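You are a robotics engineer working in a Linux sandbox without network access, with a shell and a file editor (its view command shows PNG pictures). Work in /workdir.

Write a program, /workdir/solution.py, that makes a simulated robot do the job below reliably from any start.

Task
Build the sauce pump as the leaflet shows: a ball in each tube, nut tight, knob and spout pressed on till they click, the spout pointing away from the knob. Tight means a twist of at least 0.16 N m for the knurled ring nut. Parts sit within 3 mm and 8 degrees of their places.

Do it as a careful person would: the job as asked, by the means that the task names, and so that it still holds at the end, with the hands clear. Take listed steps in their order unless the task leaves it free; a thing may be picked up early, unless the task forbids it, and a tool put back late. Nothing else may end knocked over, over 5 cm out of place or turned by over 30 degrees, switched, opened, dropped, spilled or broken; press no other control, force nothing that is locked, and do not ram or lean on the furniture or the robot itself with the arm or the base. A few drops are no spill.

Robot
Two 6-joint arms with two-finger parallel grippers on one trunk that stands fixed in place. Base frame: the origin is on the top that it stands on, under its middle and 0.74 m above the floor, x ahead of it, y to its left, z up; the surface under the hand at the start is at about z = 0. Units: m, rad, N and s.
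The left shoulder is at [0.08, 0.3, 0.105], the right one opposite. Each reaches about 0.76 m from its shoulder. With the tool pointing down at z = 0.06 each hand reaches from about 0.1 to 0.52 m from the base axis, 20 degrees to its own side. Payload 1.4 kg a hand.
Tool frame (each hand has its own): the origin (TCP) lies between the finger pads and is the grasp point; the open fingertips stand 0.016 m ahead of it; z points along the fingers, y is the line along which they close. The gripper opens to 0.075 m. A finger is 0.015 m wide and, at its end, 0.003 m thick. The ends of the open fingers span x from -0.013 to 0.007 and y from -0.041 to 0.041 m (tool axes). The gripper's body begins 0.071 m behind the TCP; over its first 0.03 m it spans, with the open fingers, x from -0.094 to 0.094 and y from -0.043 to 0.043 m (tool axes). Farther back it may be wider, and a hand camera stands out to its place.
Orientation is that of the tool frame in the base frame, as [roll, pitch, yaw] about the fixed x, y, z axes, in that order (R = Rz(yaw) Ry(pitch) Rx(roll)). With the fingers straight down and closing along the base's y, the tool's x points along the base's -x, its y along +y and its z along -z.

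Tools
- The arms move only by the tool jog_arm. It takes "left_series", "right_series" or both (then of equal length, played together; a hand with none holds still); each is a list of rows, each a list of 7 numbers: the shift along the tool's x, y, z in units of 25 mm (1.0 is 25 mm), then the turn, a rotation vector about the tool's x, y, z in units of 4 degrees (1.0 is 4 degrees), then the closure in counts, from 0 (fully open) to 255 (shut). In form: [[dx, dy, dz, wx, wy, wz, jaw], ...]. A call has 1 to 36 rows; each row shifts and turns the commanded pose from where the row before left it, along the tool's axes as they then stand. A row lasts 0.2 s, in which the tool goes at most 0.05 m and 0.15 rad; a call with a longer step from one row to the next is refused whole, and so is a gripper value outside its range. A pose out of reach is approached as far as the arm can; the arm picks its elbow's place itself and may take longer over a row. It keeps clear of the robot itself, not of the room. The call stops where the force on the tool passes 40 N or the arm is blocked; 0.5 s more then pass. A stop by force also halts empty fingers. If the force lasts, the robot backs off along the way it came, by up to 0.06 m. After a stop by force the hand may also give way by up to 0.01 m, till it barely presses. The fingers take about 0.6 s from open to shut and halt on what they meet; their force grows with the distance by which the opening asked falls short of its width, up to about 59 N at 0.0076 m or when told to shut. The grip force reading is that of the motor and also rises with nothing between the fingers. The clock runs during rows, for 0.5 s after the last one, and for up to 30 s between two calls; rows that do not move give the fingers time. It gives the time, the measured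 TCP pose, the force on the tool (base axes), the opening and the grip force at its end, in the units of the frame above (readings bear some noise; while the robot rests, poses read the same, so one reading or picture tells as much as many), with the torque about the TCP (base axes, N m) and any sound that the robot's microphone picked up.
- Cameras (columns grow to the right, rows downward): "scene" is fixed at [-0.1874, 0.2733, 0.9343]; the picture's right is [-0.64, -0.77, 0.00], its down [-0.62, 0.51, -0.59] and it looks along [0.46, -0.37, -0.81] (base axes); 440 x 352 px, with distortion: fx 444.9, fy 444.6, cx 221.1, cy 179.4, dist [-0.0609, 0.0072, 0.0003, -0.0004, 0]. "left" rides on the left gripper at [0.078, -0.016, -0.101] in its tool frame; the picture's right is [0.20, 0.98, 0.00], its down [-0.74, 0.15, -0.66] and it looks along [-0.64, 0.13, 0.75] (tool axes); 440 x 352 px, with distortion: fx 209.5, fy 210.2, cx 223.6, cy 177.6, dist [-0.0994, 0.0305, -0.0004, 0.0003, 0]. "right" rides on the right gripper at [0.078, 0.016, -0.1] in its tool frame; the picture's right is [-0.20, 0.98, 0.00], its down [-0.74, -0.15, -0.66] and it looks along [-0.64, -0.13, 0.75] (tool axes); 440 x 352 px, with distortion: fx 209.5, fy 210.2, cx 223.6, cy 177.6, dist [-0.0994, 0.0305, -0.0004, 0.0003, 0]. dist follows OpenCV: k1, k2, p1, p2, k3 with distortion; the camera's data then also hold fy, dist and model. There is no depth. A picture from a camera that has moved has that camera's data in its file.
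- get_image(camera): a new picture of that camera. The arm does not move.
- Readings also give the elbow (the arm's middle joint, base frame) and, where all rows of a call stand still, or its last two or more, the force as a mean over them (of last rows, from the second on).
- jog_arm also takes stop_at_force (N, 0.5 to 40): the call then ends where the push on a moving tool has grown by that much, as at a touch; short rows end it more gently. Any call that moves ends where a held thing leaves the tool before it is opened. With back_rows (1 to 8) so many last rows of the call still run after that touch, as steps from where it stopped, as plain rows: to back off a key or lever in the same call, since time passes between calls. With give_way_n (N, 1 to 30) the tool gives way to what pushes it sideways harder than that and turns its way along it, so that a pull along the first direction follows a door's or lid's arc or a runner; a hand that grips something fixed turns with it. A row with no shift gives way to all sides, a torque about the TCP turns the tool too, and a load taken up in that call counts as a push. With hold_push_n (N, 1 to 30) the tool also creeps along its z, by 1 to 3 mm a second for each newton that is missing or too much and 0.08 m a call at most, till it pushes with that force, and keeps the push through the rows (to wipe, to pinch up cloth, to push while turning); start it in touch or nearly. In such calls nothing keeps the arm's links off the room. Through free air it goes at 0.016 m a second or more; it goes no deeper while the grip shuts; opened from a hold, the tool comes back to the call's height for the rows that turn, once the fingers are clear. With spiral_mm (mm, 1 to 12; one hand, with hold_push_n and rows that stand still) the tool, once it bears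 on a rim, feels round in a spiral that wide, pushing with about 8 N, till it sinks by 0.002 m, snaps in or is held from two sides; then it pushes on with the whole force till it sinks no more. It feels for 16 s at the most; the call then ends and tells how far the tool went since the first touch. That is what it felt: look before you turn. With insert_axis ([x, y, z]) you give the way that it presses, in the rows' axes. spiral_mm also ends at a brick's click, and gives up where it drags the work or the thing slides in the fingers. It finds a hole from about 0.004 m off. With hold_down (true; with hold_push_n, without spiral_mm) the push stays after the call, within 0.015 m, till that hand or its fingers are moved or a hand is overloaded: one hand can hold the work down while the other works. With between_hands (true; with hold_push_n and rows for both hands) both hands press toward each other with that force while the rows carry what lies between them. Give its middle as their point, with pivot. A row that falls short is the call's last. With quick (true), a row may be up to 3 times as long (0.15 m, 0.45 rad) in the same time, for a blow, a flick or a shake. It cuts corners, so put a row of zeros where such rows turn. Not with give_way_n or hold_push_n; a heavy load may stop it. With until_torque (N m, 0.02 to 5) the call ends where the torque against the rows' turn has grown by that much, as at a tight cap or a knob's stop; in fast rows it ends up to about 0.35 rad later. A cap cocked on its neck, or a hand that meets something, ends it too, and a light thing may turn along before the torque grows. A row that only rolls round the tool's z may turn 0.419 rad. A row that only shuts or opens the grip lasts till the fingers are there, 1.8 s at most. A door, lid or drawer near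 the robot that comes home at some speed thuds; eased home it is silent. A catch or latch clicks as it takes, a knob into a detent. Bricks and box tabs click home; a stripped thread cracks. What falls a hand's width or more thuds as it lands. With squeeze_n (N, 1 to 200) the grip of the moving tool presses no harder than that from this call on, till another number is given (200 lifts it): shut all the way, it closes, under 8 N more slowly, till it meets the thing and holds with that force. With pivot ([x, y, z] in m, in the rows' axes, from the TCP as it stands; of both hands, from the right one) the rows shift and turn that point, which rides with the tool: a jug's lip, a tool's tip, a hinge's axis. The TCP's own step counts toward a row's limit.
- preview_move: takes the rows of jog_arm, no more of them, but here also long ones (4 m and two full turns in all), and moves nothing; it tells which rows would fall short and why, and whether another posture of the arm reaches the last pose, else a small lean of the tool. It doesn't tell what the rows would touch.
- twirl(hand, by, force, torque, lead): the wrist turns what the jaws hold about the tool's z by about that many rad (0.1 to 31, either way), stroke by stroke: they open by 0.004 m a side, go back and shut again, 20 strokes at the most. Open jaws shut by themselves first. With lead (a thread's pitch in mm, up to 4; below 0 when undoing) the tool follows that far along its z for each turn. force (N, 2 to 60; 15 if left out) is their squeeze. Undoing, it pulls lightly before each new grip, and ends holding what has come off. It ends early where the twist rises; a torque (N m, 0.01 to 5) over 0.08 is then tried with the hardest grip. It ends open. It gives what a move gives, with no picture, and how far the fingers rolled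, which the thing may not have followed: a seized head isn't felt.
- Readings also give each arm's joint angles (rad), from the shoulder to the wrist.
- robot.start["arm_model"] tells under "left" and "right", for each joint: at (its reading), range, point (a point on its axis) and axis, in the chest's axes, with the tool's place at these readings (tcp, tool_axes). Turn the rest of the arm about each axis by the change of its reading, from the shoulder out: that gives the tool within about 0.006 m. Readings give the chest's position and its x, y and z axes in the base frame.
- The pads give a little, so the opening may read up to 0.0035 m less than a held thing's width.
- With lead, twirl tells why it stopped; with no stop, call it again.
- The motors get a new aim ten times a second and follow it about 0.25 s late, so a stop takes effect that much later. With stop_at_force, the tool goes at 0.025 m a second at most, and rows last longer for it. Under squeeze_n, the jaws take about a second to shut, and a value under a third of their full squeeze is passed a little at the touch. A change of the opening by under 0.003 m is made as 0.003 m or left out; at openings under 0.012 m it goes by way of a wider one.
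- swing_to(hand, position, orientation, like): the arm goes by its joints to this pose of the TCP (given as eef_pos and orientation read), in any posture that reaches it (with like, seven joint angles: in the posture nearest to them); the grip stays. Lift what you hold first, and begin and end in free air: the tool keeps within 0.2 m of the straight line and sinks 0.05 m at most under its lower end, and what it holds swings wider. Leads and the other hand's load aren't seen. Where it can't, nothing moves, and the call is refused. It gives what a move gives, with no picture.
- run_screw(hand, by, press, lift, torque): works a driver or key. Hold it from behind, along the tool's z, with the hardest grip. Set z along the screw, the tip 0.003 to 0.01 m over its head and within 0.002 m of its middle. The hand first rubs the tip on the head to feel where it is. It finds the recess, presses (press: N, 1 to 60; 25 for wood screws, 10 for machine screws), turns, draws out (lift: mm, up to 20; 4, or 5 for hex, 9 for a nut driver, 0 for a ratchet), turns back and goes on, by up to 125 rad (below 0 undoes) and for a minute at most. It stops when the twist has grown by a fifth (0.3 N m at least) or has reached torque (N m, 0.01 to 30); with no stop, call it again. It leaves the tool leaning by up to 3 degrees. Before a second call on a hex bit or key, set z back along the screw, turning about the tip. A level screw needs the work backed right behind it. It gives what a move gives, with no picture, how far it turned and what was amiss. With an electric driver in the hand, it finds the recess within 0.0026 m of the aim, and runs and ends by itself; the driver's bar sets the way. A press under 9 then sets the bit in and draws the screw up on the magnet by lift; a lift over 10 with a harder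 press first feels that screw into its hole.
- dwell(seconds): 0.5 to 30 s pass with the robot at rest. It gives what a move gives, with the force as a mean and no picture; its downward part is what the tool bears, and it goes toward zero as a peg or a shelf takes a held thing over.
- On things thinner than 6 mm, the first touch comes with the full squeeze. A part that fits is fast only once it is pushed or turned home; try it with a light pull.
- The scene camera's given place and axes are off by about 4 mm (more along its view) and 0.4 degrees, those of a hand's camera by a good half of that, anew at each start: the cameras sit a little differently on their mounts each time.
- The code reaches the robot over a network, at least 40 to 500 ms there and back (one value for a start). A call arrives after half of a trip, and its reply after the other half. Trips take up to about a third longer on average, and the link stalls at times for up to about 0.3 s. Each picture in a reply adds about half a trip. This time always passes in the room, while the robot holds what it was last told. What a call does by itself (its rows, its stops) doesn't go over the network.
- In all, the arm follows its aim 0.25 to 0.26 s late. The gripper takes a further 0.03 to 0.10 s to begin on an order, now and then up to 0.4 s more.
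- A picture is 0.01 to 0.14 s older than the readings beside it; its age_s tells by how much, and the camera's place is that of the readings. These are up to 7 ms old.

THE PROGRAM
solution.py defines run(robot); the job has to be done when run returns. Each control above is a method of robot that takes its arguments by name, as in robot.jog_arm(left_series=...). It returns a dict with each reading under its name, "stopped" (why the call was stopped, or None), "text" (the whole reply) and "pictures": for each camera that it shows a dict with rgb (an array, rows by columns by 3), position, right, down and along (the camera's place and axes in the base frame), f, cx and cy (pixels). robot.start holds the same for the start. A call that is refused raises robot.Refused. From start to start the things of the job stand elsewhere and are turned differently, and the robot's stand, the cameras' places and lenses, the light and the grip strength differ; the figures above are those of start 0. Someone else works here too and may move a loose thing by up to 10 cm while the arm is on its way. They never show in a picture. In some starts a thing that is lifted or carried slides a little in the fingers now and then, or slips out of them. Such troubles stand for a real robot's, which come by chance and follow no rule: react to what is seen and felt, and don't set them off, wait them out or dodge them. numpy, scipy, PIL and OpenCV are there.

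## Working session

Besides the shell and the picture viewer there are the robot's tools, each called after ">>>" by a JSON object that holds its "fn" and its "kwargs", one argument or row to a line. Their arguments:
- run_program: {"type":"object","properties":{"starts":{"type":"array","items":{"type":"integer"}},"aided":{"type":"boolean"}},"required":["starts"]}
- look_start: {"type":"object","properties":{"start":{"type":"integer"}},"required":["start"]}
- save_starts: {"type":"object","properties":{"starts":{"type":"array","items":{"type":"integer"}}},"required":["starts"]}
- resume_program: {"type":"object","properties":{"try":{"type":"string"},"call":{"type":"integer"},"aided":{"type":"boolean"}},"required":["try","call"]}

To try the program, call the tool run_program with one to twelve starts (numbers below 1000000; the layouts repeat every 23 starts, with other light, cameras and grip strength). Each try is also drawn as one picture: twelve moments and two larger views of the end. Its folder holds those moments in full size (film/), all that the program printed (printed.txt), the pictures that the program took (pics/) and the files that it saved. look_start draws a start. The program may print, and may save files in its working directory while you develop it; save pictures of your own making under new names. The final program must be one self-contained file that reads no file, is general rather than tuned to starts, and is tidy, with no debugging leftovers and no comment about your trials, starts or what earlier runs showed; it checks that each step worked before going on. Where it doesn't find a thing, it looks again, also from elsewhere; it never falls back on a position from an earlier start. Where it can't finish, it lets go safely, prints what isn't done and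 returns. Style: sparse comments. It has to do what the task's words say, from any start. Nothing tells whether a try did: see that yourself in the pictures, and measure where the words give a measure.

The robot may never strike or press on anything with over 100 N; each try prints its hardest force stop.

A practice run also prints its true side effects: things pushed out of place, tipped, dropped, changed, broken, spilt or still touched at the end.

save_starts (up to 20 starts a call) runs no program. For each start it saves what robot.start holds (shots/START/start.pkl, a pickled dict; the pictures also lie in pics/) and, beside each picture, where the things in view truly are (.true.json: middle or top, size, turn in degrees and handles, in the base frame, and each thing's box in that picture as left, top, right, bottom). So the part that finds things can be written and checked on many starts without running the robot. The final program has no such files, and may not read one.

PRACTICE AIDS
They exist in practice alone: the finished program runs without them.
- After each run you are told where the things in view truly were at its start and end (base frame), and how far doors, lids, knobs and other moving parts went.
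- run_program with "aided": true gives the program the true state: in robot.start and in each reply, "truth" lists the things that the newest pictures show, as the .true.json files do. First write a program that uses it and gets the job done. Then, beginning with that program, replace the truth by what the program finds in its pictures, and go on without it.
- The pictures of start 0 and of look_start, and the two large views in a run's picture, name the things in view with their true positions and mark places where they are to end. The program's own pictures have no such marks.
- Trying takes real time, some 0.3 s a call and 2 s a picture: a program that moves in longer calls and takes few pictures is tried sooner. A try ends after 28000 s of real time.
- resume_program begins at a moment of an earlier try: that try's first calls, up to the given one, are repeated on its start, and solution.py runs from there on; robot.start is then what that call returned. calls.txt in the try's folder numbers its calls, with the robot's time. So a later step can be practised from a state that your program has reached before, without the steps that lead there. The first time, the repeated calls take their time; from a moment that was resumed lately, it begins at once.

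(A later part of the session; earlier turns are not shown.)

```bash
cd /workdir && cat src/80_find.py
```

```text
# ---------------------------------------------------------------- finding things

CELLS = grid(np.arange(-0.1, 0.95, 0.02), np.arange(-0.9, 0.9, 0.02), [0])


def tint(view, table, colour):
    """How well each pixel has the colour, judged against the table's."""
    smooth = cv2.GaussianBlur(view.rgb, (0, 0), 0.8)
    red, light, blue = np.moveaxis(chroma(smooth) - table, -1, 0)

    def near(r, b):
        return np.exp(-((red - r) ** 2 + (blue - b) ** 2) / 0.009)

    if colour == "red":
        return np.clip((red - 0.5) / 0.3, 0, 1)
    if colour == "tan":
        return near(0.22, -0.09)
    if colour == "white":
        return near(0.11, 0.15) * np.clip((light + 0.2) / 0.3, 0, 1)
    odd = size(chroma(smooth) - chroma(cv2.medianBlur(view.rgb, 31)))
    return np.maximum(np.clip(odd / 0.25, 0, 1), 1 - near(0, 0)) * (1 - near(0.23, -0.09))


class Clues:
    """The edges and colours of a view that no known thing explains."""

    def __init__(self, view, kind, things, table):
        self.view, self.kind = view, kind
        taken, back = np.uint8(~view.free), inv(view.T)
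        for shape, T in view.others + [(t.kind.shape, t.where()) for t in things if t.kind is not BOARD or kind is CROCK]:
            view.cover(taken, put(back @ T, shape.P), 3)
        rims = np.zeros_like(taken)
        for T in (t.T for t in things if t.kind is BOARD):
            uv = view.project(put(T, BOARD.shape.P[view.visible_edges(BOARD.shape, T, [])]))
            for spot in np.round(uv[view.sees(uv)]).astype(int).tolist():
                cv2.circle(rims, spot, 2, 1, -1)
        self.open = np.float32(taken == 0)
        self.tint = np.float32(tint(view, table, kind.colour) * self.open)
        self.field = np.float32(view.edge_field() * (self.open * (rims == 0))[..., None])

    def seeds(self):
        return (size(self.field) ** 2 * cv2.dilate(self.tint, np.ones((3, 3))) ** 2).ravel().astype(float)

    def worth(self, T):
        """How much the view can tell of the kind at the poses T."""
        middle = put(inv(self.view.T) @ T, self.kind.shape.middle)
        inside = (abs(self.view.lens(middle) - [220, 125]) < [220, 125] + 200 * self.kind.shape.radius / size(middle)[:, None])
        return inside.all(1) * np.minimum((0.27 + 2 * self.kind.shape.radius) / size(middle), 1.15) ** 2

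    def rate(self, T, blur, points=48):
        """Over the samples of each pose: the share that shows, and the sums of edge and of colour found."""
        kind, M = self.kind, inv(self.view.T) @ T
        directions, index = np.unique(((inv(M)[:, :3, 3] - kind.shape.middle) @ DIRECTIONS.T).argmax(1), return_inverse=True)
        samples = np.array([kind.aspect(d)[:, :points] for d in directions])[index]
        edge, ahead, face, halo = np.moveaxis(self.view.lens(put(np.float32(M)[:, None], samples)), 1, 0)
        along = size(ahead - edge)
        along /= along.sum(1, keepdims=True) + 1e-9
        field = cv2.GaussianBlur(self.field, (0, 0), blur) * max(blur, 1.3)
        found = np.clip(-(pick(field, edge) * doubled(unit(ahead - edge))).sum(2), -0.5, 1)
        shown = pick(self.open, edge)[..., 0] * along
        smooth = cv2.GaussianBlur(self.tint - 0.5 * self.open, (0, 0), blur / 2)
        colour = (pick(smooth, face) - 0.6 * (pick(smooth, halo) + 0.5 * pick(self.open, halo))).mean((1, 2))
        return shown.sum(1), (found * along).sum(1), colour


def merit(clues, T, blur, points=48):
    total = np.zeros(len(T))
    for clue in clues:
        worth = clue.worth(T)
        i = np.flatnonzero(worth > 0.15)
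        if len(i):
            shown, edge, colour = clue.rate(T[i], blur, points)
            total[i] += worth[i] * (edge - 0.25 * shown + (0.4 if clue.kind.colour == "steel" else 0.9) * colour)
    return total


def distinct(T, score, keep, apart, each):
    """The best poses, with at most so many of them in any one cell."""
    order = np.argsort(-score)[:40 * keep]
    cell = np.round(T[order, :2, 3] / apart) @ [1, 1000]
    rank = np.tril(cell[:, None] == cell).sum(1)
    return order[rank <= each][:keep]


class Scout(Room):
    """Looks for the things."""

    def __init__(self, robot):
        super().__init__(robot)
        self.views, self.table, self.rim = [], {}, None

    def on_table(self, P):
        far = np.min([size(P[..., :2] - [0.06, 0.3 * arm.side]) for arm in self.arms], 0)
        inside = (P[..., :2] @ self.rim[:, :2].T + self.rim[:, 2]).max(-1) < -0.01
        return inside & (far > 0.08) & (size(P[..., :2]) > 0.075) & (self.before_wall(P) > 0.08)

    def note_table(self):
        """Learns the table's colour in each camera, and from that how far the table goes."""
        middle = (abs(CELLS[:, :2] - [0.3, 0]) < [0.2, 0.45]).all(1)
        seen = [(v, v.sees(v.project(CELLS)) & (size(CELLS - v.T[:3, 3]) < 0.9), chroma(pick(v.rgb, v.project(CELLS))))
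                for v in self.views]
        for arm in {v.arm for v in self.views}:
            self.table[arm] = np.median(np.vstack([c[ok & middle] for v, ok, c in seen if v.arm is arm]), 0)
        votes = sum(ok * np.where(size((c - self.table[v.arm])[:, ::2]) < 0.07, 1, -1) for v, ok, c in seen)
        top = cv2.morphologyEx(np.uint8(votes > 0).reshape(len(np.unique(CELLS[:, 0])), -1), cv2.MORPH_OPEN, np.ones((3, 3)))
        self.rim = ConvexHull(CELLS[(top.ravel() > 0) | middle, :2]).equations

    def hunt(self, kind, views, skip, near, count, finest):
        """The likeliest poses of a kind in the views, best first, each with its merit."""
        known = [t for t in self.things if t is not skip]
        clues = [Clues(view, kind, known, self.table[view.arm]) for view in views]
        boards = [t.T for t in known if t.kind is BOARD]
        taken = cKDTree(np.vstack([POLE[:1, :2]] + [put(t.where(), t.kind.points)[:, :2] for t in known if t.kind is not BOARD]))
        odds = np.array([0.5] + [0.5 / (len(kind.rests) - 1)] * (len(kind.rests) - 1) if len(kind.rests) > 1 else [1])

        def grounded(T, lift):
            near_board = sum((abs(put(inv(B), put(T, kind.shape.middle))[:, :2]) < [0.135, 0.08]).all(1) for B in boards)
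            lift = np.clip(lift, 0, 0.016 * near_board * (kind.shape.radius < 0.07))
            T[:, 2, 3] += lift - put(T, kind.corners)[..., 2].min(1) * (kind is not LEAFLET) - T[:, 2, 3] * (kind is LEAFLET)
            return T, lift

        def allowed(T):
            middle = put(T, kind.shape.middle)
            good = self.on_table(middle) & (taken.query(middle[:, :2], distance_upper_bound=0.004)[0] > 0.004)
            return good & (near is None or size(middle[:, :2] - near[0][:2]) < near[1])

        found, seeds = [], [clue.seeds() for clue in clues]
        for view, weights in zip(views, seeds):
            n = int(3 * count * weights.sum() / (sum(map(np.sum, seeds)) + 1e-9))
            if n:
                pixel = RANDOM.choice(len(weights), n, p=weights / weights.sum())
                rays = view.rays(np.c_[pixel % view.free.shape[1], pixel // view.free.shape[1]])
                rest = RANDOM.choice(len(odds), n, p=odds)
                T = about(2, RANDOM.uniform(0, 2 * np.pi, n)) @ kind.rests[rest]
                T = nudge(T, RANDOM.normal(size=(n, 6)) * kind.wobble[rest, None] * [0, 0, 0, 1, 1, 0])
                T[:, 2, 3] = -put(T, kind.corners)[..., 2].min(1)
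                P = put(T, RANDOM.choice(kind.shape.P, (n, 1)))[:, 0]
                far = (P[:, 2] - view.T[2, 3]) / rays[:, 2]
                T[:, :2, 3] = (view.T[:3, 3] + rays * far[:, None] - P)[:, :2]
                good = (far > 0) & (far < 0.45 + 4 * kind.shape.radius) & allowed(T)
                found.append((T[good], rest[good]))
        if sum(len(rest) for _, rest in found) < 20:
            return []
        T, rest = (np.concatenate(part) for part in zip(*found))
        i = RANDOM.permutation(len(T))[:count]
        (T, lift), rest = grounded(T[i], RANDOM.choice([0, 0.01], len(i))), rest[i]
        coarsest = float(np.clip(kind.shape.radius * 70, 1.3, 7))
        for stage, keep in enumerate((150, 80, 50, 30, 20, 5)):
            blur = coarsest * (finest / coarsest) ** (stage / 5)
            score = merit(clues, T, blur, 24 if stage == 0 else 48) - 10 * ~allowed(T)
            best = distinct(T, score, keep, 0.03, max(keep // 6, 1))
            if keep == 5:
                return [(score[i], T[i], kind.wobble[rest[i]]) for i in best]
            i = np.r_[best, RANDOM.choice(best, 1000)]
            step = RANDOM.normal(size=(len(i), 6)) * blur * 0.0016 * RANDOM.uniform(0.3, 1, (len(i), 1))
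            step[:len(best)] = 0
            step[:, 3:] /= kind.shape.radius * 0.7
            step[:, 3:5] *= kind.wobble[rest[i], None] > 0
            centre = shift(*kind.shape.middle)
            (T, lift), rest = grounded(nudge(T[i] @ centre, step) @ inv(centre), lift[i] + step[:, 2]), rest[i]

    def confirm(self, kind, T, wobble, views, skip=None, spread=0.0):
        """Fits a pose that the hunt gave. Returns the share of the outline found, its length, and the fitted pose."""
        others = [(t.kind.shape, t.where()) for t in self.things if t is not skip]
        hull = put(T, kind.hull)
        views = sorted(views, key=lambda v: -v.sees(v.project(hull)).mean() / size(hull.mean(0) - v.T[:3, 3]) ** 2)[:5]
        turn = 0.003 / kind.shape.radius
        spans = np.r_[[0.003 + spread / 4] * 3, [turn * (wobble > 0) + 0.001 + spread] * 2, turn + spread]
        own = doubt(T, spans, hull.mean(0))
        camera = [doubt(T, np.repeat([0.0007, 0.002], 3), v.T[:3, 3]) for v in views]
        S = np.kron(np.ones((len(views),) * 2), own) + block_diag(*camera)
        x, _, _, support, length, _ = fit([(v, kind.shape, T, others) for v in views], S)
        return support @ length / (length.sum() + 1e-9), length.sum(), nudge(T, length @ x / (length.sum() + 1e-9))

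    def best_guess(self, kind, views, skip=None, near=None, spread=0.0, count=8000):
        """Merit, share of the outline found, pose and wobble of the best find."""
        finds = [(0.0, 0.0, None, 0.0)]
        for score, T, wobble in self.hunt(kind, views, skip, near, count, 3 if spread else 1.2)[:3]:
            support, length, fitted = self.confirm(kind, T, wobble, views, skip, spread)
            if score > 0 and length > 30:
                finds.append((score, support, T if spread else fitted, wobble))
        return max(finds, key=lambda find: find[0] * find[1] ** 2)

    def rest(self, thing, T, across):
        """Takes a thing to lie on the table or the board, at about T."""
        kind = thing.kind
        if kind.lathed and kind.flips and T[2, 2] < 0:
            T = T @ about(0, np.pi) @ shift(z=-2 * kind.shape.middle[2])
        turn = 0.0 if kind.lathed else across / kind.shape.radius
        if lean(T) < 0.12:
            T = shift(T[0, 3], T[1, 3], 0.01 * (T[2, 3] > 0.005)) @ about(2, yaw(T))
            spans = resting(across, turn) if kind.shape.radius > 0.035 else [across, across, 0.001, 0.01, 0.01, 0]
            self.reset(thing, T, spans)
        else:
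            self.reset(thing, T, np.repeat([across, across / kind.shape.radius], 3), put(T, kind.shape.middle))

    def look(self, arm, focus=None):
        """Takes a picture and measures all that shows in it. Tells whether the thing in focus is there."""
        view = self.photograph(arm)
        if arm.held is not None:
            self.loosen([arm.held], [0.0003, 0.0001, 0.0003, 0.005, 0.01, 0.005], np.zeros(3))
        apart = [t for t in self.things if t is focus or t.hand is not None]
        seen = self.observe(view, [t for t in self.things if t not in apart])
        for thing in apart:
            seen.update(self.observe(view, [thing]))
        for thing, there in seen.items():
            thing.missed = 0 if there else thing.missed + 1
        self.views = self.views[-39:] + [view]
        return seen.get(focus)

    def coverage(self, view, cameras, cells):
        """How well cameras like that of the view, at these poses, show the cells."""
        Q, eye = put(inv(cameras), cells), cameras[..., None, :3, 3]
        good = view.sees(view.lens(Q)) * np.minimum(0.27 / np.maximum(Q[..., 2], 0.01), 1) ** 2
        for crock in self.all_of(CROCK):
            for z in (0.03, 0.07, CROCK_TOP):
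                P = put(inv(crock.T), cells + (eye - cells) * z / eye[..., 2:])
                good = good * (abs(P[..., :2]) > [0.08, 0.055]).any(-1)
        return good * np.minimum(unit(eye - cells)[..., 2] / 0.75, 1) ** 2

    def look_at(self, cells, need, near=0.24, far=0.4, arms=None):
        """Moves to where the cells show best, as weighted by their need, and looks."""
        options = []
        for arm in arms or [a for a in self.arms if a.usable]:
            q, cameras = self.outlooks(arm, cells[RANDOM.choice(len(cells), 300, p=need / need.sum())], near, far, 8000)
            high = np.flatnonzero(arm.frames(q)[3][:, 2, 3] > TALLEST + 0.04)[:300]
            gain = self.coverage(arm.first_view, cameras[high], cells) @ need
            gain *= (1 if arm.parked else 1.3) / (1 + 0.4 * size((q[high] - arm.q) * SWEEP))
            order = np.argsort(-gain)
            i = self.first_clear(arm, q[high[order]], 0.02, TALLEST)
            if i is not None:
                options.append((gain[order[i]], arm, q[high[order[i]]]))
        if not options:
            raise Trouble("no camera gets a view")
        _, arm, q = max(options, key=lambda option: option[0])
        self.park(self.other(arm))
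        self.travel(arm, q)
        self.look(arm)

    def explore(self, views, near=None, arms=None):
        """Looks at what the views have shown least of."""
        cells = CELLS[self.on_table(CELLS) & (self.before_wall(CELLS) > 0.15)]
        reach = np.min([size(cells[:, :2] - [0.06, 0.3 * a.side]) for a in arms or self.arms], 0)
        need = np.where((reach < 0.58) & (abs(cells[:, 1] + 0.12) < 0.54) & (cells[:, 0] > 0.07), 1, 0.05)
        if near is not None:
            need = np.exp(-(size(cells[:, :2] - near[0][:2]) / near[1]) ** 2)
        for view in views:
            need = need * (1 - 0.6 * self.coverage(view, view.T, cells))
        most = np.argsort(-need)[:600]
        self.look_at(cells[most], need[most] + 1e-9, arms=arms)

    def locate(self, thing, since, near=None, tries=12):
        """Finds a loose thing in the views from the given one on, with more of them till it is sure."""
        kind = thing.kind
        for attempt in range(tries):
            views = self.views[self.views.index(since) if since in self.views else 0:]
            score, support, T, _ = self.best_guess(kind, views, thing, near, count=6000 if kind.lathed else 14000)
            if score > 1.25 and support > kind.least + 0.03:
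                return self.rest(thing, T, 0.003)
            with contextlib.suppress(Trouble):
                if score > 0.3 and support > kind.least - 0.05 and attempt % 3 < 2:
                    hull = put(T, kind.corners)
                    self.look_at(hull, np.ones(len(hull)), 0.2 + kind.shape.radius, 0.3 + kind.shape.radius)
                else:
                    self.explore(views, near)
            if near is not None and attempt > 2:
                near = near[0], near[1] * 1.3
        raise Trouble(f"the {kind.name} is not to be found")

    def landmark(self, kind, views):
        """Finds a large thing in a single view, for which the arm need not be calibrated."""
        def amount(view):
            below = view.rays(grid(np.arange(2, ROWS, 5), np.arange(2, 440, 5))[:, ::-1])[:, 2] < -0.3
            return Clues(view, kind, self.things, self.table[view.arm]).tint[2::5, 2::5].ravel() @ below

        finds = [(*self.best_guess(kind, [view], spread=0.04, count=5000), view) for view in sorted(views, key=amount)[-7:]]
        for score, support, T, _, view in sorted(finds, key=lambda find: -find[0] * find[1] ** 2):
            if score > 0.25 and support > 0.45:
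                thing = self.add(kind, T, resting(0.025, 0.08))
                if thing in self.review([view]):
                    return True
                self.things.remove(thing)
        return False

    def look_round(self, arm):
        for heading, tilt in ((0, 0.8), (0.6, 0.8), (1.1, 0.6)):
            q = self.stance(arm, heading, tilt)
            if self.first_clear(arm, q[None], 0.02, TALLEST) is not None:
                with contextlib.suppress(Trouble):
                    self.travel(arm, q)
                    self.views.append(self.photograph(arm))
                    if arm.first_view is None:
                        arm.first_view, arm.usable = self.views[-1], True
                        self.sight_fingers(arm.first_view)
        self.note_table()

    def survey(self):
        left, right = self.arms
        self.look_round(left)
        self.landmark(LEAFLET, self.views)
        self.park(left)
        self.look_round(right)
        for arm, count in ((right, 8), (left, 4)):
            for _ in range(count * arm.usable):
                with contextlib.suppress(Trouble):
                    self.explore(self.views, arms=[arm])
        self.note_table()
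        for kind in (BOARD, LEAFLET):
            if not self.all_of(kind) and not self.landmark(kind, self.views):
                raise Trouble(f"the {kind.name} is not to be found")
        self.review(sorted(self.views, key=lambda v: -sum(v.sees(v.project(put(t.T, t.kind.hull))).mean() for t in self.things)))
        board = self.all_of(BOARD)[0]
        board.T = max((board.T, board.T @ about(2, np.pi)), key=lambda T: self.confirm(BOARD, T, 0, self.views, board)[0])
        self.note_table()
        for kind in (CROCK, KNOB, LID, BODY, PLUNGER, NUT, COLLAR, COLLAR, SPOUT, SPRING, BALL, BALL):
            self.locate(self.add(kind, shift(z=-1), resting(0)), None)
            if kind in (CROCK, BODY):
                self.review(self.views)
```

```bash
cd /workdir && cat src/85_hands.py src/90_job.py
```

```text
# ---------------------------------------------------------------- handling things

TIPS = np.array([[0.006, 0, 0.016], [-0.009, 0, 0.016], [-0.02, 0, 0]])
HOVER = 0.05


class Seat:
    """Where a part is to go: poses in the frame of a base thing, each with a cost.

    It comes down from `clear` above them and meets a close fit at `entry`, round the top of `guide` if there is one.
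    """

    def __init__(self, base, T, entry, clear=None, cost=0.0, guide=None):
        self.base, self.T, self.entry, self.clear, self.guide = base, T, entry, clear or entry, guide
        self.cost = cost + np.zeros(len(T))

    def poses(self):
        return self.T if self.base is None else self.base.T @ self.T


class Grasps:
    """Ways to grip a kind that rests at T: the tool's poses in its frame, the holds and the costs."""

    def __init__(self, kind, T, ground):
        rows = []
        for hold in kind.holds:
            frame = T @ hold.frame
            level = np.arctan2(-frame[2, 1], -frame[2, 0]) if abs(frame[2, 2]) < 0.97 and not hold.flat else 0.0
            a = grid(level + all_round(2 if hold.flat else 24), np.radians(np.arange(-150, 151, 5 if hold.flat else 7.5)))
            G = about(2, a[:, 0]) @ about(1, np.pi + a[:, 1]) @ shift(0.002)
            W = frame @ G
            down = np.maximum(-W[:, 2, 2], 0.1)
            depth = np.maximum((ground + 0.001 - put(W, TIPS)[..., 2].min(1)) / down, hold.deepest)
            depth = np.maximum(depth, (-hold.below - put(G, TIPS)[..., 2].min(1)) / np.maximum(-G[:, 2, 2], 0.3))
            swing = (np.cross(put(T, kind.shape.middle) - frame[:3, 3], UP) * W[:, :3, 1]).sum(1)
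            cost = hold.cost + 1.5 * (1 - down) + 4 * abs(W[:, 2, 1]) + 150 * kind.mass * abs(swing) + (depth / 0.012) ** 4
            good = (down > 0.45) & (abs(W[:, 2, 1]) < 0.55) & (depth < 0.0135)
            rows.append(((hold.frame @ G @ shift(z=-depth))[good], cost[good], np.full(good.sum(), hold)))
        self.T, self.cost, self.holds = (np.concatenate(part) for part in zip(*rows))


def strain(arm, poses, least=0.05):
    """A cost for the arm's taking all of these poses of the tool, and its joint readings at the first."""
    q = np.array([arm.solve(T, exact=False) for T in poses])
    room = leeway(q).min(0)
    cost = 0.06 / np.maximum(room, 0.01) + 0.5 * (q[0, ..., 4] - np.pi / 2) ** 2 + 0.4 * q[0, ..., 1].clip(0) ** 2
    return np.where(room > least, cost, np.inf), q


def over(T, height):
    return shift(z=height) @ T


class Hands(Scout):
    """Picks things up and puts them into their seats."""

    def pick_costs(self, arm, T, grasps, check=True):
        """The cost of each grasp of a thing at T, and the opening that it leaves room for."""
        W = T[..., None, :, :] @ grasps.T
        cost, q = strain(arm, [W, W @ shift(z=-HOVER), over(W, 0.03)])
        cost, opening = cost + grasps.cost, np.zeros(cost.shape)
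        if check:
            clearance, best = self.obstacles(arm, parked=True), np.full(len(cost), np.inf)
            widths = np.array([hold.width for hold in grasps.holds])
            for width, spare in grid(np.unique(widths), [0.02, 0.012, 0.007]):
                i = np.flatnonzero(np.isfinite(cost) & (widths == width) & (best > 0.3))
                if len(i):
                    exact = arm.solve(W[i])
                    room = clearance(exact, width + spare, tips=0.008)
                    room = np.minimum(room, clearance((exact + q[1, i]) / 2, width + spare, tips=0.008))
                    tight = np.where(room > 0.001, 0.004 / np.maximum(room, 1e-4) - 0.4, np.inf)
                    opening[i[tight < best[i]]] = width + spare
                    best[i] = np.minimum(best[i], tight)
            cost = cost + best
        return cost, opening

    def seat_costs(self, arm, seat, G, least=0.06):
        W = seat.poses()[:, None] @ G
        cost, q = strain(arm, [W, over(W, seat.clear + 0.012)], least)
        return cost + seat.cost[:, None] + 1.5 * (1 + W[..., 2, 2]), q

    def best_place(self, arm, thing, seat, G, widths, cost, least=0.06):
        """The cheapest pair of a seat's pose and a grasp that leaves the hand clear: cost and both indices."""
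        total, q = self.seat_costs(arm, seat, G, least)
        total, clearance, best = total + cost, self.obstacles(arm, [thing], parked=True), (np.inf, 0, 0)
        order = np.argsort(total.ravel())[:min(np.isfinite(total).sum(), 1500)]
        for first in range(0, len(order), 60):
            m, g = np.unravel_index(order[first:first + 60], total.shape)
            if total[m[0], g[0]] > best[0] - 0.1:
                break
            for width in np.unique(widths[g]):
                i, j = m[widths[g] == width], g[widths[g] == width]
                W = over(seat.poses()[i] @ G[j], 0.003)
                room = np.minimum(clearance(arm.solve(W), width + 0.008, tips=0.008), clearance(q[1, i, j], width))
                value = np.where(room > 0, total[i, j] + 0.002 / np.maximum(room, 0.001), np.inf)
                best = min(best, (value.min(), i[value.argmin()], j[value.argmin()]))
        return best

    def spare_places(self, thing):
        """Free places on the table for a thing to be gripped anew, in the rest that is nearest to how it lies."""
        kind, T = thing.kind, thing.where() if thing.hand is None else thing.lay
        if T[2, 2] > 0.6 and kind is not SPOUT:
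            T = np.eye(4)
        T = shift(*-put(T, kind.shape.middle)[:2], -put(T, kind.corners)[:, 2].min()) @ T
        spots = RANDOM.uniform([0.1, -0.55, 0], [0.5, 0.4, 0], (900, 3))
        M = pose(spots) @ about(2, RANDOM.uniform(0, 2 * np.pi, len(spots))) @ T
        taken = cKDTree(np.vstack([put(t.where(), t.kind.points)[:, :2] for t in self.things if t is not thing]
                                  + [circle(0.07, 0, x, y)[:, :2] for x, y in ((0, 0), (0.06, 0.3), (0.06, -0.3))]))
        P = put(M, kind.corners)
        room = taken.query(P[..., :2], distance_upper_bound=0.07)[0].clip(0, 0.07).min(1)
        room = np.minimum(room, taken.query(spots[:, :2])[0] - 0.7 * size(P - spots[:, None])[..., :2].min(1))
        good = np.flatnonzero((room > 0.02) & self.on_table(P).all(1) & (self.before_wall(spots) > 0.22))[:120]
        return Seat(None, M[good], 0.003, 0.02, 0.03 / room[good]), Grasps(kind, T, 0.0)

    def plan(self, thing, seat):
        """The next leg of the cheapest way into the seat: arm, grasp, hold, opening, seat and the index of its pose."""
        if thing.hand is None:
            grasps = Grasps(thing.kind, thing.T, float(self.ground(put(thing.T, thing.kind.holds[0].frame[:3, 3]))))
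            G, holds, least = grasps.T, grasps.holds, 0.06
            picks = {arm: self.pick_costs(arm, thing.T, grasps) for arm in self.arms if arm.usable}
        else:
            G, holds, least = inv(thing.T)[None], [thing.hold], 0.015
            picks = {thing.hand: (np.zeros(1), np.zeros(1))}
        widths = np.array([hold.width for hold in holds])

        def legs(to, extra):
            places = [(self.best_place(arm, thing, to, G, widths, cost, least), arm) for arm, (cost, _) in picks.items()]
            return [(cost + extra, arm, G[g], holds[g], picks[arm][1][g], to, m) for (cost, m, g), arm in places]

        options = legs(seat, 0)
        if min(option[0] for option in options) > (6 if thing.hand is None else 20):
            spare, again = self.spare_places(thing)
            onward = [self.pick_costs(arm, spare.T, again, False)[0] + self.seat_costs(arm, seat, again.T)[0].min(0)
                      for arm in self.arms if arm.usable]
            spare.cost += np.min(onward, (0, 2), initial=40)
            options += legs(spare, 0.5)
        best = min(options, key=lambda option: option[0])
        if not np.isfinite(best[0]):
            raise Trouble(f"no hand can take the {thing.kind.name} to its place")
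        return best[1:]

    def sight(self, arm, thing):
        """Makes sure that a thing is where it is thought to be, give or take a little."""
        if self.look(arm, thing):
            return True
        if thing.hand is None:
            self.loosen([thing], resting(0.004, 0 if thing.kind.lathed else 0.08))
        else:
            self.loosen([thing], [0.005, 0, 0.005, 0.03, 0.2, 0.05], thing.contact)
        return bool(self.observe(self.views[-1], [thing]).get(thing))

    def pick(self, arm, thing, G, hold, opening):
        self.park(self.other(arm))
        arm.jaw, planned = 255 * (1 - opening / OPEN), thing.T
        self.travel(arm, arm.solve(thing.T @ G @ shift(z=-HOVER)))
        if not self.sight(arm, thing):
            self.locate(thing, self.views[-1], (planned[:3, 3], 0.13))
            raise Trouble(f"the {thing.kind.name} has moved")
        if size(gap(planned, thing.T)[:3]) > 0.012:
            raise Trouble(f"the {thing.kind.name} has moved")
        self.touch_up(arm, thing, lambda: thing.T @ G @ shift(z=-0.022), 0.0015)
        self.touch_up(arm, thing, lambda: thing.T @ G, 0.0012)
        self.grip(arm, thing, G, hold)
        arm.drive(arm.line(over(arm.frames(arm.goal)[3], 0.03), 0.008))
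        self.check_hold(arm)

    def touch_up(self, arm, thing, goal, tolerance):
        """Goes to a pose near the thing, till a look from there agrees."""
        for _ in range(3):
            arm.reach(goal(), tolerance)
            if self.look(arm, thing) is False:
                raise Trouble(f"the {thing.kind.name} has moved")
            if size(gap(arm.tool(), goal())[:3]) < 1.3 * tolerance:
                break

    def grip(self, arm, thing, G, hold):
        tool = arm.tool()
        arm.set_jaw(0, thing.kind.squeeze)
        if abs(arm.width - hold.width + 0.0015) > 0.004:
            self.release(arm, hold.width + 0.02)
            raise Trouble(f"the fingers missed the {thing.kind.name}")
        meant = inv(G) @ hold.frame
        T = nudge(meant, gap(meant, inv(tool) @ thing.T @ hold.frame) * [1, 0, 1, 0, 1, 0]) @ inv(hold.frame)
        thing.lay, thing.hand, thing.hold, thing.contact, arm.held = thing.T, arm, hold, meant[:3, 3], thing
        droop = 0.01 + 0.3 * thing.kind.mass
        spans = [0.0012, 0.0003, 0.0012] + [0 if thing.kind is BALL else turn for turn in (droop, droop + 0.02, droop)]
        self.reset(thing, T, spans, thing.contact)

    def check_hold(self, arm):
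        thing = arm.held
        if arm.width < thing.hold.width - 0.006 or not self.sight(arm, thing):
            raise Trouble(f"the {thing.kind.name} has slipped")

    def release(self, arm, opening):
        thing = arm.held
        if thing is not None:
            T, thing.hand, arm.held = thing.where(), None, None
            self.reset(thing, T, np.repeat([0.002, 0.03 * (thing.kind is not BALL)], 3))
            arm.bias = arm.bias / 2
        arm.set_jaw(opening)
        arm.drive(arm.goal)

    def withdraw(self, arm, far=HOVER):
        """Backs the open hand off along its fingers, as far as the arm can."""
        start = arm.frames(arm.goal)[3]
        path = arm.solve(start @ shift(z=-np.arange(0.01, far + 0.005, 0.01)))
        path = path[np.cumprod(leeway(path) > 0) > 0]
        if len(path):
            arm.drive(path)

    def aligned(self, arm, seat, index, height):
        """The tool's pose that has the held thing so high over its seat."""
        thing, T = arm.held, seat.poses()[index]
        if seat.guide is not None:
            top = put(seat.guide.T, 2 * seat.guide.kind.shape.middle)
            T = shift(*(top - T[:3, 3])[:2] * np.clip(height / seat.entry, 0, 1)) @ T
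        return over(T, height) @ inv(thing.T)

    def lower(self, arm, seat, index):
        """Brings the held thing over its seat, feels it into the fit and lets it down."""
        self.park(self.other(arm))
        self.travel(arm, arm.solve(self.aligned(arm, seat, index, seat.clear + 0.012)))
        self.check_hold(arm)
        for attempt in range(3):
            for height in sorted({seat.clear + 0.006, seat.entry + 0.006} if attempt == 0 else {seat.entry + 0.006})[::-1]:
                self.touch_up(arm, arm.held, lambda: self.aligned(arm, seat, index, height), 0.0007)
            if seat.base is None or self.enter(arm, seat, index):
                break
            arm.drive(arm.line(self.aligned(arm, seat, index, seat.entry + 0.008), 0.005))
            self.unsettle()
            self.check_hold(arm)
        else:
            raise Trouble(f"the {arm.held.kind.name} does not go in")
        left = self.height(arm, seat, index)
        heights = np.linspace(left, 0, int(abs(left) / 0.004) + 2)[1:]
        arm.drive(arm.solve(np.array([self.aligned(arm, seat, index, h) for h in heights])), shake=1.5)

    def height(self, arm, seat, index):
        return arm.held.where()[2, 3] - seat.poses()[index][2, 3]

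    def enter(self, arm, seat, index):
        """Sinks the held thing into the mouth of its fit, circling with a light push if it catches."""
        deep = min(0.007, seat.entry)
        heights = seat.entry + np.linspace(0.004, -deep, 7)
        arm.drive(arm.solve(np.array([self.aligned(arm, seat, index, h) for h in heights])), shake=1.5)
        for radius in (0.0015, 0.0025, 0.0035, None):
            if self.height(arm, seat, index) < seat.entry - 0.55 * deep:
                return True
            if radius:
                a = np.linspace(0, 3 * np.pi, 16)
                ring = shift(*(radius * np.sin(np.linspace(0.5, np.pi, 16)) ** 0.5 * [np.cos(a), np.sin(a)]))
                path = arm.solve(ring @ self.aligned(arm, seat, index, seat.entry - 0.5 * deep))
                arm.drive(path, arm.effort(path, -2 * UP, arm.held.T[:3, 3]), shake=1.5)
        return False

    def unsettle(self):
        """Allows for the crock having been pushed a little, with all that is in it."""
        self.loosen(self.built, [0.001, 0.001, 0, 0, 0, 0.015])
        for thing in self.built[1:]:
            self.loosen([thing], [0.0004, 0.0004, 0.0002, 0.004, 0.004, 0.006 * (not thing.kind.lathed)])

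    def bring(self, thing, seat):
        """Takes a thing to its seat, by way of the table if it needs another grip, and keeps hold of it there."""
        for _ in range(8):
            arm, G, hold, opening, to, index = self.plan(thing, seat)
            if thing.hand is None:
                self.pick(arm, thing, G, hold, opening)
                continue
            self.lower(arm, to, index)
            if to is seat:
                return arm, index
            self.release(arm, hold.width + 0.02)
            self.withdraw(arm)
            self.rest(thing, thing.T, 0.003)
            if not self.sight(arm, thing):
                self.locate(thing, self.views[-1], (thing.T[:3, 3], 0.08))
        raise Trouble(f"the {thing.kind.name} does not come into a good grip")


# ---------------------------------------------------------------- the job

ANY_WAY = about(2, all_round(24))


class Job(Hands):
    def __init__(self, robot):
        super().__init__(robot)
        self.built = []

    def one(self, kind):
        return self.all_of(kind)[0]

    def fit_in(self, thing, seat, spare=0.012):
        arm, index = self.bring(thing, seat)
        self.release(arm, thing.hold.width + spare)
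        self.withdraw(arm)
        self.unsettle()
        return arm, index

    def body(self):
        crock, body = self.one(CROCK), self.one(BODY)
        self.built = [crock]
        T = shift(z=CROCK_FLOOR) @ about(2, np.array([0, np.pi]))
        outward = (crock.T @ T)[:, :2, 0] @ unit(crock.T[:2, 3] - [0.06, -0.3])
        arm, index = self.fit_in(body, Seat(crock, T, 0.025, CROCK_TOP - CROCK_FLOOR, 0.5 * (1 - outward)))
        self.built.append(body)
        self.sight(arm, body)

    def hidden(self, thing, x, z, entry):
        arm, index = self.fit_in(thing, Seat(self.one(BODY), shift(x, 0, z) @ ANY_WAY, entry), 0.008)
        self.things.remove(thing)
        self.look(arm)

    def first_ball(self):
        self.hidden(self.one(BALL), BIG_TUBE, TUBE_TOP + 0.001, 0.0005)

    def second_ball(self):
        self.hidden(self.one(BALL), SMALL_TUBE, TUBE_TOP + 0.001, 0.0005)

    def spring(self):
        self.hidden(self.one(SPRING), BIG_TUBE, TUBE_TOP - 0.025, 0.025)

    def plunger(self):
        plunger = self.one(PLUNGER)
        arm, index = self.fit_in(plunger, Seat(self.one(BODY), shift(BIG_TUBE, 0, 0.08) @ ANY_WAY, 0.05))
        self.loosen([plunger], [0.001, 0.001, 0.01, 0.03, 0.03, 0])
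        self.built.append(plunger)
        self.sight(arm, plunger)

    def lid(self):
        lid = self.one(LID)
        arm, index = self.fit_in(lid, Seat(self.one(BODY), shift(0, 0, CROCK_TOP - CROCK_FLOOR + 0.001)[None], 0.025))
        self.built.append(lid)
        self.sight(arm, lid)

    def steps(self):
        return [self.survey, self.body, self.first_ball, self.second_ball, self.spring, self.plunger, self.lid]
```

```bash
cd /workdir && for f in log trace p_main util rp h2 fake; do echo "#### $f"; cat dev/$f.py; done
```

```text
#### log

import pickle as _pk, time as _time, traceback as _tb, os as _os
np.set_printoptions(precision=3,suppress=True,linewidth=200)
class Logged:
    def __init__(s,robot):
        s.r=robot; s.start=robot.start; s.Refused=robot.Refused; s.f=open('log.pkl','wb'); s.n=0; s.t=0; s.truth={}; s.put('start',{},robot.start)
    def put(s,n,a,r):
        s.t=r.get('time',s.t)
        if r.get('pictures') and r.get('truth') is not None: s.last=r['truth']
        r=dict(r); r['pictures']={k:{**p,'rgb':cv2.imencode('.png',np.asarray(p['rgb'],np.uint8)[:(400 if k=='scene' else ROWS)])[1]} for k,p in (r.get('pictures') or {}).items()}
        _pk.dump((n,a,r),s.f); s.f.flush()
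    def __getattr__(s,n):
        def f(**a):
            r=getattr(s.r,n)(**a); s.n+=1; s.put(n,a,r); return r
        return f
KINDS={'sauce crock':CROCK,'pump body':BODY,'plunger':PLUNGER,'pump lid':LID,'knurled ring nut':NUT,'portion collar':COLLAR,'pump knob':KNOB,'valve ball':BALL,'parts board':BOARD,'leaflet':LEAFLET,'pump spring':SPRING,'pump spout':SPOUT}
def tpose(o): return shift(*o['centre'][:2],o['foot_top_z'][0])@about(2,np.radians(o['yaw']))
def _named():
    D={k:v for k,v in globals().items() if isinstance(v,(type,Kind,Shape))}
    for k,v in list(D.items()):
        if isinstance(v,Kind):
            D[k+'.shape']=v.shape
            for i,h in enumerate(v.holds): D[f'{k}.h{i}']=h
    for k in ('FINGERS','STOUT_FINGERS'):
        for i,h in enumerate(globals()[k]): D[f'{k}{i}']=h
    return D
def dump(job,path):
    ids={id(v):k for k,v in _named().items() if not(isinstance(v,type) and v.__module__!=Kind.__module__)};ids[id(job.robot)]='robot'
    class P(_pk.Pickler):
        def persistent_id(s,o): return ids.get(id(o))
    views,job.views=job.views,job.views[-2:]
    with open(path,'wb') as f: P(f).dump(job)
    job.views=views
def undump(path,robot):
    D=_named();D['robot']=robot
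    class U(_pk.Unpickler):
        def persistent_load(s,k): return D[k]
    return U(open(path,'rb')).load()
#### trace

_out=None;_R=None;_depth=[0]
def say(*a):
    global _out
    if _out is None: _out=open('dev.txt','w')
    print(f'{_R.n:4d} {_R.t:6.1f} {_time.process_time():5.1f}',' '*_depth[0],*a,file=_out,flush=True)
def _nm(o):
    if isinstance(o,Thing): return o.kind.name
    if isinstance(o,(Kind,Arm)): return o.name
    if isinstance(o,(float,np.floating)): return f'{o:.3f}'
    if isinstance(o,(int,bool,np.bool_,np.integer,str)) or o is None: return str(o)
    if isinstance(o,tuple): return '('+' '.join(map(_nm,o))+')'
    if isinstance(o,np.ndarray) and o.shape==(4,4): return f'T{(o[:3,3]*1000).round(1)}l{np.degrees(lean(o)):.0f}y{np.degrees(yaw(o)):.0f}'
    if isinstance(o,Seat): return 'seat' if o.base else 'spare'
    return '.'
def _wrap(cls,name,after=None,enter=False):
    f=getattr(cls,name)
    def g(s,*a,**k):
        if enter: say('>',name,*map(_nm,a))
        _depth[0]+=1
        try: r=f(s,*a,**k)
        except Trouble as e:
            _depth[0]-=1
            if not getattr(e,'told',0): say('!!',name,e);e.told=1
            raise
        _depth[0]-=1
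        if not enter or r is not None: say(name,*map(_nm,a),'=',_nm(r),*(after(s,r,*a) if after else ()))
        return r
    setattr(cls,name,g)
_sup={};_fit=fit
def fit(items,S):
    r=_fit(items,S)
    for it,x,s,l in zip(items,r[0],r[3],r[4]): _sup[it[1]]=(s,l,size(x[:3])*1000,r[5])
    return r
_obs=Belief.observe
def _observe(s,view,things):
    _sup.clear();r=_obs(s,view,things)
    view.note=getattr(view,'note','')+' '+' '.join(f"{t.kind.name[:4]}{'+' if ok else '-'}{_sup[t.kind.shape][0]*100:.0f}"+(f'/{_sup[t.kind.shape][2]:.1f}mm' if len(things)==1 else '') for t,ok in r.items())
    if not hasattr(view,'n'): view.n=_R.n
    _pk.dump((view.n,view.T,[(t.kind.name,t.where()) for t in s.things],view.free.shape),_shots);_shots.flush()
    return r
Belief.observe=_observe
_wrap(Scout,'look',lambda s,r,*a:[s.views[-1].note,*(['held',_nm(a[0].held.T)] if a[0].held else [])])
_wrap(Scout,'best_guess');_wrap(Hands,'plan',lambda s,r,*a:[_nm(r[1])])
_wrap(Arm,'reach',lambda s,r,T,*a:['miss',(gap(s.tool(),T)[:3]*1000).round(1),'bias',(s.bias*1000).round()])
_wrap(Arm,'set_jaw',lambda s,r,*a:['w',round(s.width*1000,1)])
_wrap(Hands,'height')
for _n in ('locate','pick','lower','enter','release','park_'):
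    if hasattr(Hands,_n): _wrap(Hands,_n,enter=True)
_read=Arm.read
def _rd(s,reply):
    _read(s,reply)
    if _R and (reply.get('stopped') or any(w in reply['text'].lower() for w in ('sound','click','thud','hear','crack'))): say('TEXT',reply.get('stopped'),[l for l in reply['text'].splitlines() if not l.startswith(('left_','right_','chest','time'))])
Arm.read=_rd
def start_dev(robot,resume=None):
    global _R,_shots
    _R=Logged(robot);_shots=open('shots.pkl','wb')
    return Job(_R) if resume is None else undump(resume,_R)
def truth_line():
    return ' | '.join(f"{KINDS[o['name']].name} {o['centre'][:2]} {o['foot_top_z']} y{o['yaw']:.0f} t{o['tilt']}" for o in getattr(_R,'last',[]) if o['name'] in KINDS and o['foot_top_z'][1]>.012 and KINDS[o['name']] not in(LEAFLET,BOARD) and any(size(np.subtract(o['centre'],p['centre'])[:2])<.08 for p in _R.last if p['name']=='sauce crock'))
#### p_main

def run(robot):
    job=start_dev(robot,RESUME[0] if RESUME else None)
    try:
        for k,step in enumerate(job.steps()):
            if RESUME and k<RESUME[1]: continue
            dump(job,f'state{k}.pkl');say('==== STEP',k,step.__name__)
            for attempt in range(2):
                try: step();break
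                except Trouble as e:
                    say('TROUBLE',e)
                    if k==0 or attempt or 'moved' not in str(e): raise
            say('truth',truth_line())
            if k==0: say('things',[t.kind.name+_nm(t.T) for t in job.things])
        dump(job,f'state{k+1}.pkl');say('==== STEP',k+1,'end')
    except Exception as e:
        say(_tb.format_exc());print('failed',step.__name__,repr(e))
    print('cpu',round(_time.process_time()),'calls',_R.n)
#### util
import pickle,cv2,numpy as np,glob
np.set_printoptions(precision=4,suppress=True,linewidth=170)
def load(run):
    if isinstance(run,int): run=glob.glob(f'/workdir/runs/{run:03d}_*')[0]
    f=open(run+'/log.pkl','rb');L=[]
    while True:
        try: L.append(pickle.load(f))
        except (EOFError,pickle.UnpicklingError): break
        for p in ((L[-1][2] or {}).get('pictures') or {}).values():
            if p['rgb'].ndim<3: p['rgb']=cv2.imdecode(p['rgb'],1)
    return L
def sheet(ims,n,name='a',fx=1):
    ims=[cv2.resize(i,None,fx=fx,fy=fx,interpolation=cv2.INTER_CUBIC if fx>1 else cv2.INTER_AREA) if fx!=1 else i for i in ims]
    H=max(i.shape[0] for i in ims);W=max(i.shape[1] for i in ims)
    ims=[cv2.copyMakeBorder(i,0,H-i.shape[0],0,W-i.shape[1],cv2.BORDER_CONSTANT) for i in ims]
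    while len(ims)%n: ims.append(np.zeros_like(ims[0]))
    cv2.imwrite(f'/workdir/v/{name}.png',np.vstack([np.hstack(ims[i:i+n]) for i in range(0,len(ims),n)])[:,:,::-1])
def label(im,t):
    im=np.ascontiguousarray(im).copy();cv2.putText(im,str(t),(2,11),0,0.4,(255,255,0),1,cv2.LINE_AA);return im
#### rp
"""offline replay helpers"""
from util import *
import core as C, json
from core import *
exec(open('/workdir/dev/log.py').read())
class Stub:
    def __init__(s,L): s.start=L[0][2]; s.next=None
    def get_image(s,camera): return s.next
def alltruth(n):
    D={}
    for f in glob.glob(f'/workdir/shots/{n%23}/pics/*.true.json'):
        t=json.load(open(f))
        for o in (t if isinstance(t,list) else t['things']): D[(o['name'],tuple(o['centre']))]=o
    return list(D.values())
def logtruth(L):
    D={}
    for n,a,r in L:
        for o in r.get('truth') or []:
            k=o['name']
            if k in KINDS and not any(p['name']==k and size(np.subtract(p['centre'],o['centre']))<.004 for p in D.values()): D[len(D)]=o
    return list(D.values())
def replay(L,room,upto=None):
    for i,(n,a,r) in enumerate(L[:upto]):
        if n=='get_image' and a['camera']!='scene':
            room.robot.next=r
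            v=room.photograph(room.arms[a['camera']=='right']); v.i=i
            yield v
        elif n in('jog_arm','swing_to'):
            for arm in room.arms:
                if arm.name+'_series' in a or a.get('hand')==arm.name: arm.read(r)
def overlay(v,things,fx=2,col=(255,0,255),T=None):
    im=cv2.resize(v.rgb,None,fx=fx,fy=fx,interpolation=cv2.INTER_CUBIC)
    sol=[(t.kind.shape,t.where()) if hasattr(t,'kind') else t for t in things]
    for k,(sh,T) in enumerate(sol):
        i=v.visible_edges(sh,T,[s for j,s in enumerate(sol) if j!=k])
        P=put(T,sh.P[i]);uv=v.project(P);uv=uv[v.sees(uv)]
        for u in ((uv+.5)*fx-.5).round().astype(int):
            if 0<=u[1]<im.shape[0] and 0<=u[0]<im.shape[1]: im[u[1],u[0]]=col
    return im
ORD=[CROCK,BOARD,LEAFLET,KNOB,BODY,LID,NUT,COLLAR,PLUNGER,SPRING,SPOUT,BALL]
def calibrated(path):
    L=load(path);room=Room(Stub(L));tr=logtruth(L)
    for o in tr:
        if o['tilt']<3 and KINDS[o['name']] not in (SPRING,BALL): room.add(KINDS[o['name']],tpose(o),resting(.0005,.006))
    V=[]
    for v in replay(L,room):
        if not any(w.arm is v.arm for w in V): room.sight_fingers(v)
        v.res=room.observe(v,room.things)
        V.append(v)
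    return room,V,tr
#### h2
from rp import *
import sys,time
for n in map(int,sys.argv[1:]):
    t0=time.time();L=load(f'/workdir/runs/013_start{n}');tr=logtruth(L);sc=Scout(Stub(L));out=[]
    bg=sc.best_guess
    def b(kind,*a,**k):
        r=bg(kind,*a,**k)
        if r[2] is not None and k.get('spread'):
            o=[o for o in tr if KINDS[o['name']] is kind][0];e=size(r[2][:2,3]-o['centre'][:2])*1000;y=abs((np.degrees(yaw(r[2]))-o['yaw']+90)%180-90)
            out.append(f"{kind.name[0]}{r[0]*100:.0f}/{r[1]*100:.0f}"+('X' if e>90 or y>15 else ''))
        return r
    sc.best_guess=b
    for v in replay(L,sc):
        sc.views.append(v)
        if v.arm.first_view is None: v.arm.first_view=v;sc.sight_fingers(v)
        if len(sc.views)==3: sc.note_table();sc.landmark(LEAFLET,sc.views)
        elif len(sc.views)>6: sc.observe(v,sc.things)
        if len(sc.views)==20: break
    sc.note_table()
    sc.landmark(BOARD,sc.views)
    sc.review(sorted(sc.views, key=lambda v: -sum(v.sees(v.project(put(t.T, t.kind.hull))).mean() for t in sc.things)))
    sc.note_table();t=sc.add(CROCK,shift(z=-1),resting(0));r=sc.best_guess(CROCK,sc.views,t,count=14000);out.append(f'CROCK {r[0]:.1f} {r[1]:.2f}');sc.rest(t,r[2],.003);sc.review(sc.views)
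    print(n,' '.join(out),round(time.time()-t0))
    for t in sc.things:
        o=[o for o in tr if KINDS[o['name']] is t.kind][0];print('    ',t.kind.name,((t.T[:2,3]-o['centre'][:2])*1000).round(),round((np.degrees(yaw(t.T))-o['yaw']+90)%360-90,1),end='')
        if t.kind is BOARD: print([round(float(sc.confirm(BOARD,T,0,sc.views,t)[0]),2) for T in (t.T,t.T@about(2,np.pi))],end='')
    print()
#### fake
"""kinematic stand-in for the robot, to catch errors before a real run"""
from util import *
import core as C, json
from scipy.spatial.transform import Rotation as Ro
class Fake:
    class Refused(Exception): pass
    def __init__(s,n):
        s.start=pickle.load(open(f'/workdir/shots/{n}/start.pkl','rb'));s.t=0;s.w={}
        D=[]
        for f in glob.glob(f'/workdir/shots/{n}/pics/*.true.json'):
            t=json.load(open(f));D+=t if isinstance(t,list) else t['things']
        s.start['truth']=s.truth=D;s.T={};s.M={}
        for h in ('left','right'):
            s.T[h]=C.pose(s.start[h+'_eef_pos'],Ro.from_euler('xyz',s.start[h+'_orientation']).as_matrix());s.M[h]=C.inv(s.T[h])@C.seen_pose(s.start['pictures'][h]);s.w[h]=.075
    def rep(s):
        r=dict(stopped=None,text='',time=s.t,pictures={})
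        for h,T in s.T.items(): r.update({h+'_eef_pos':T[:3,3].tolist(),h+'_orientation':Ro.from_matrix(T[:3,:3]).as_euler('xyz').tolist(),h+'_gripper_width':s.w[h]})
        return r
    def swing_to(s,hand,position,orientation): s.T[hand]=C.pose(position,Ro.from_euler('xyz',orientation).as_matrix());s.t+=1;return s.rep()
    def jog_arm(s,**k):
        for h in s.T:
            for r in k.get(h+'_series',[]):
                r=np.array(r);assert C.size(r[:3])<=2 and C.size(r[3:6])*np.radians(4)<=.15
                s.T[h]=s.T[h]@C.nudge(np.eye(4),r[:6]*np.repeat([.025,np.radians(4)],3));s.t+=.2;s.w[h]=.075*(1-r[6]/255)
        s.t+=.8;return s.rep()
    def get_image(s,camera):
        T=s.T[camera]@s.M[camera];s.t+=.4
        return dict(truth=s.truth,pictures={camera:{**s.start['pictures'][camera],'position':T[:3,3],'right':T[:3,0],'down':T[:3,1],'along':T[:3,2]}})
if __name__=='__main__':
    import runpy,sys,os;os.chdir('/tmp');r=Fake(int(sys.argv[1]));runpy.run_path('/workdir/solution.py')['run'](r);print('time',r.t)
```

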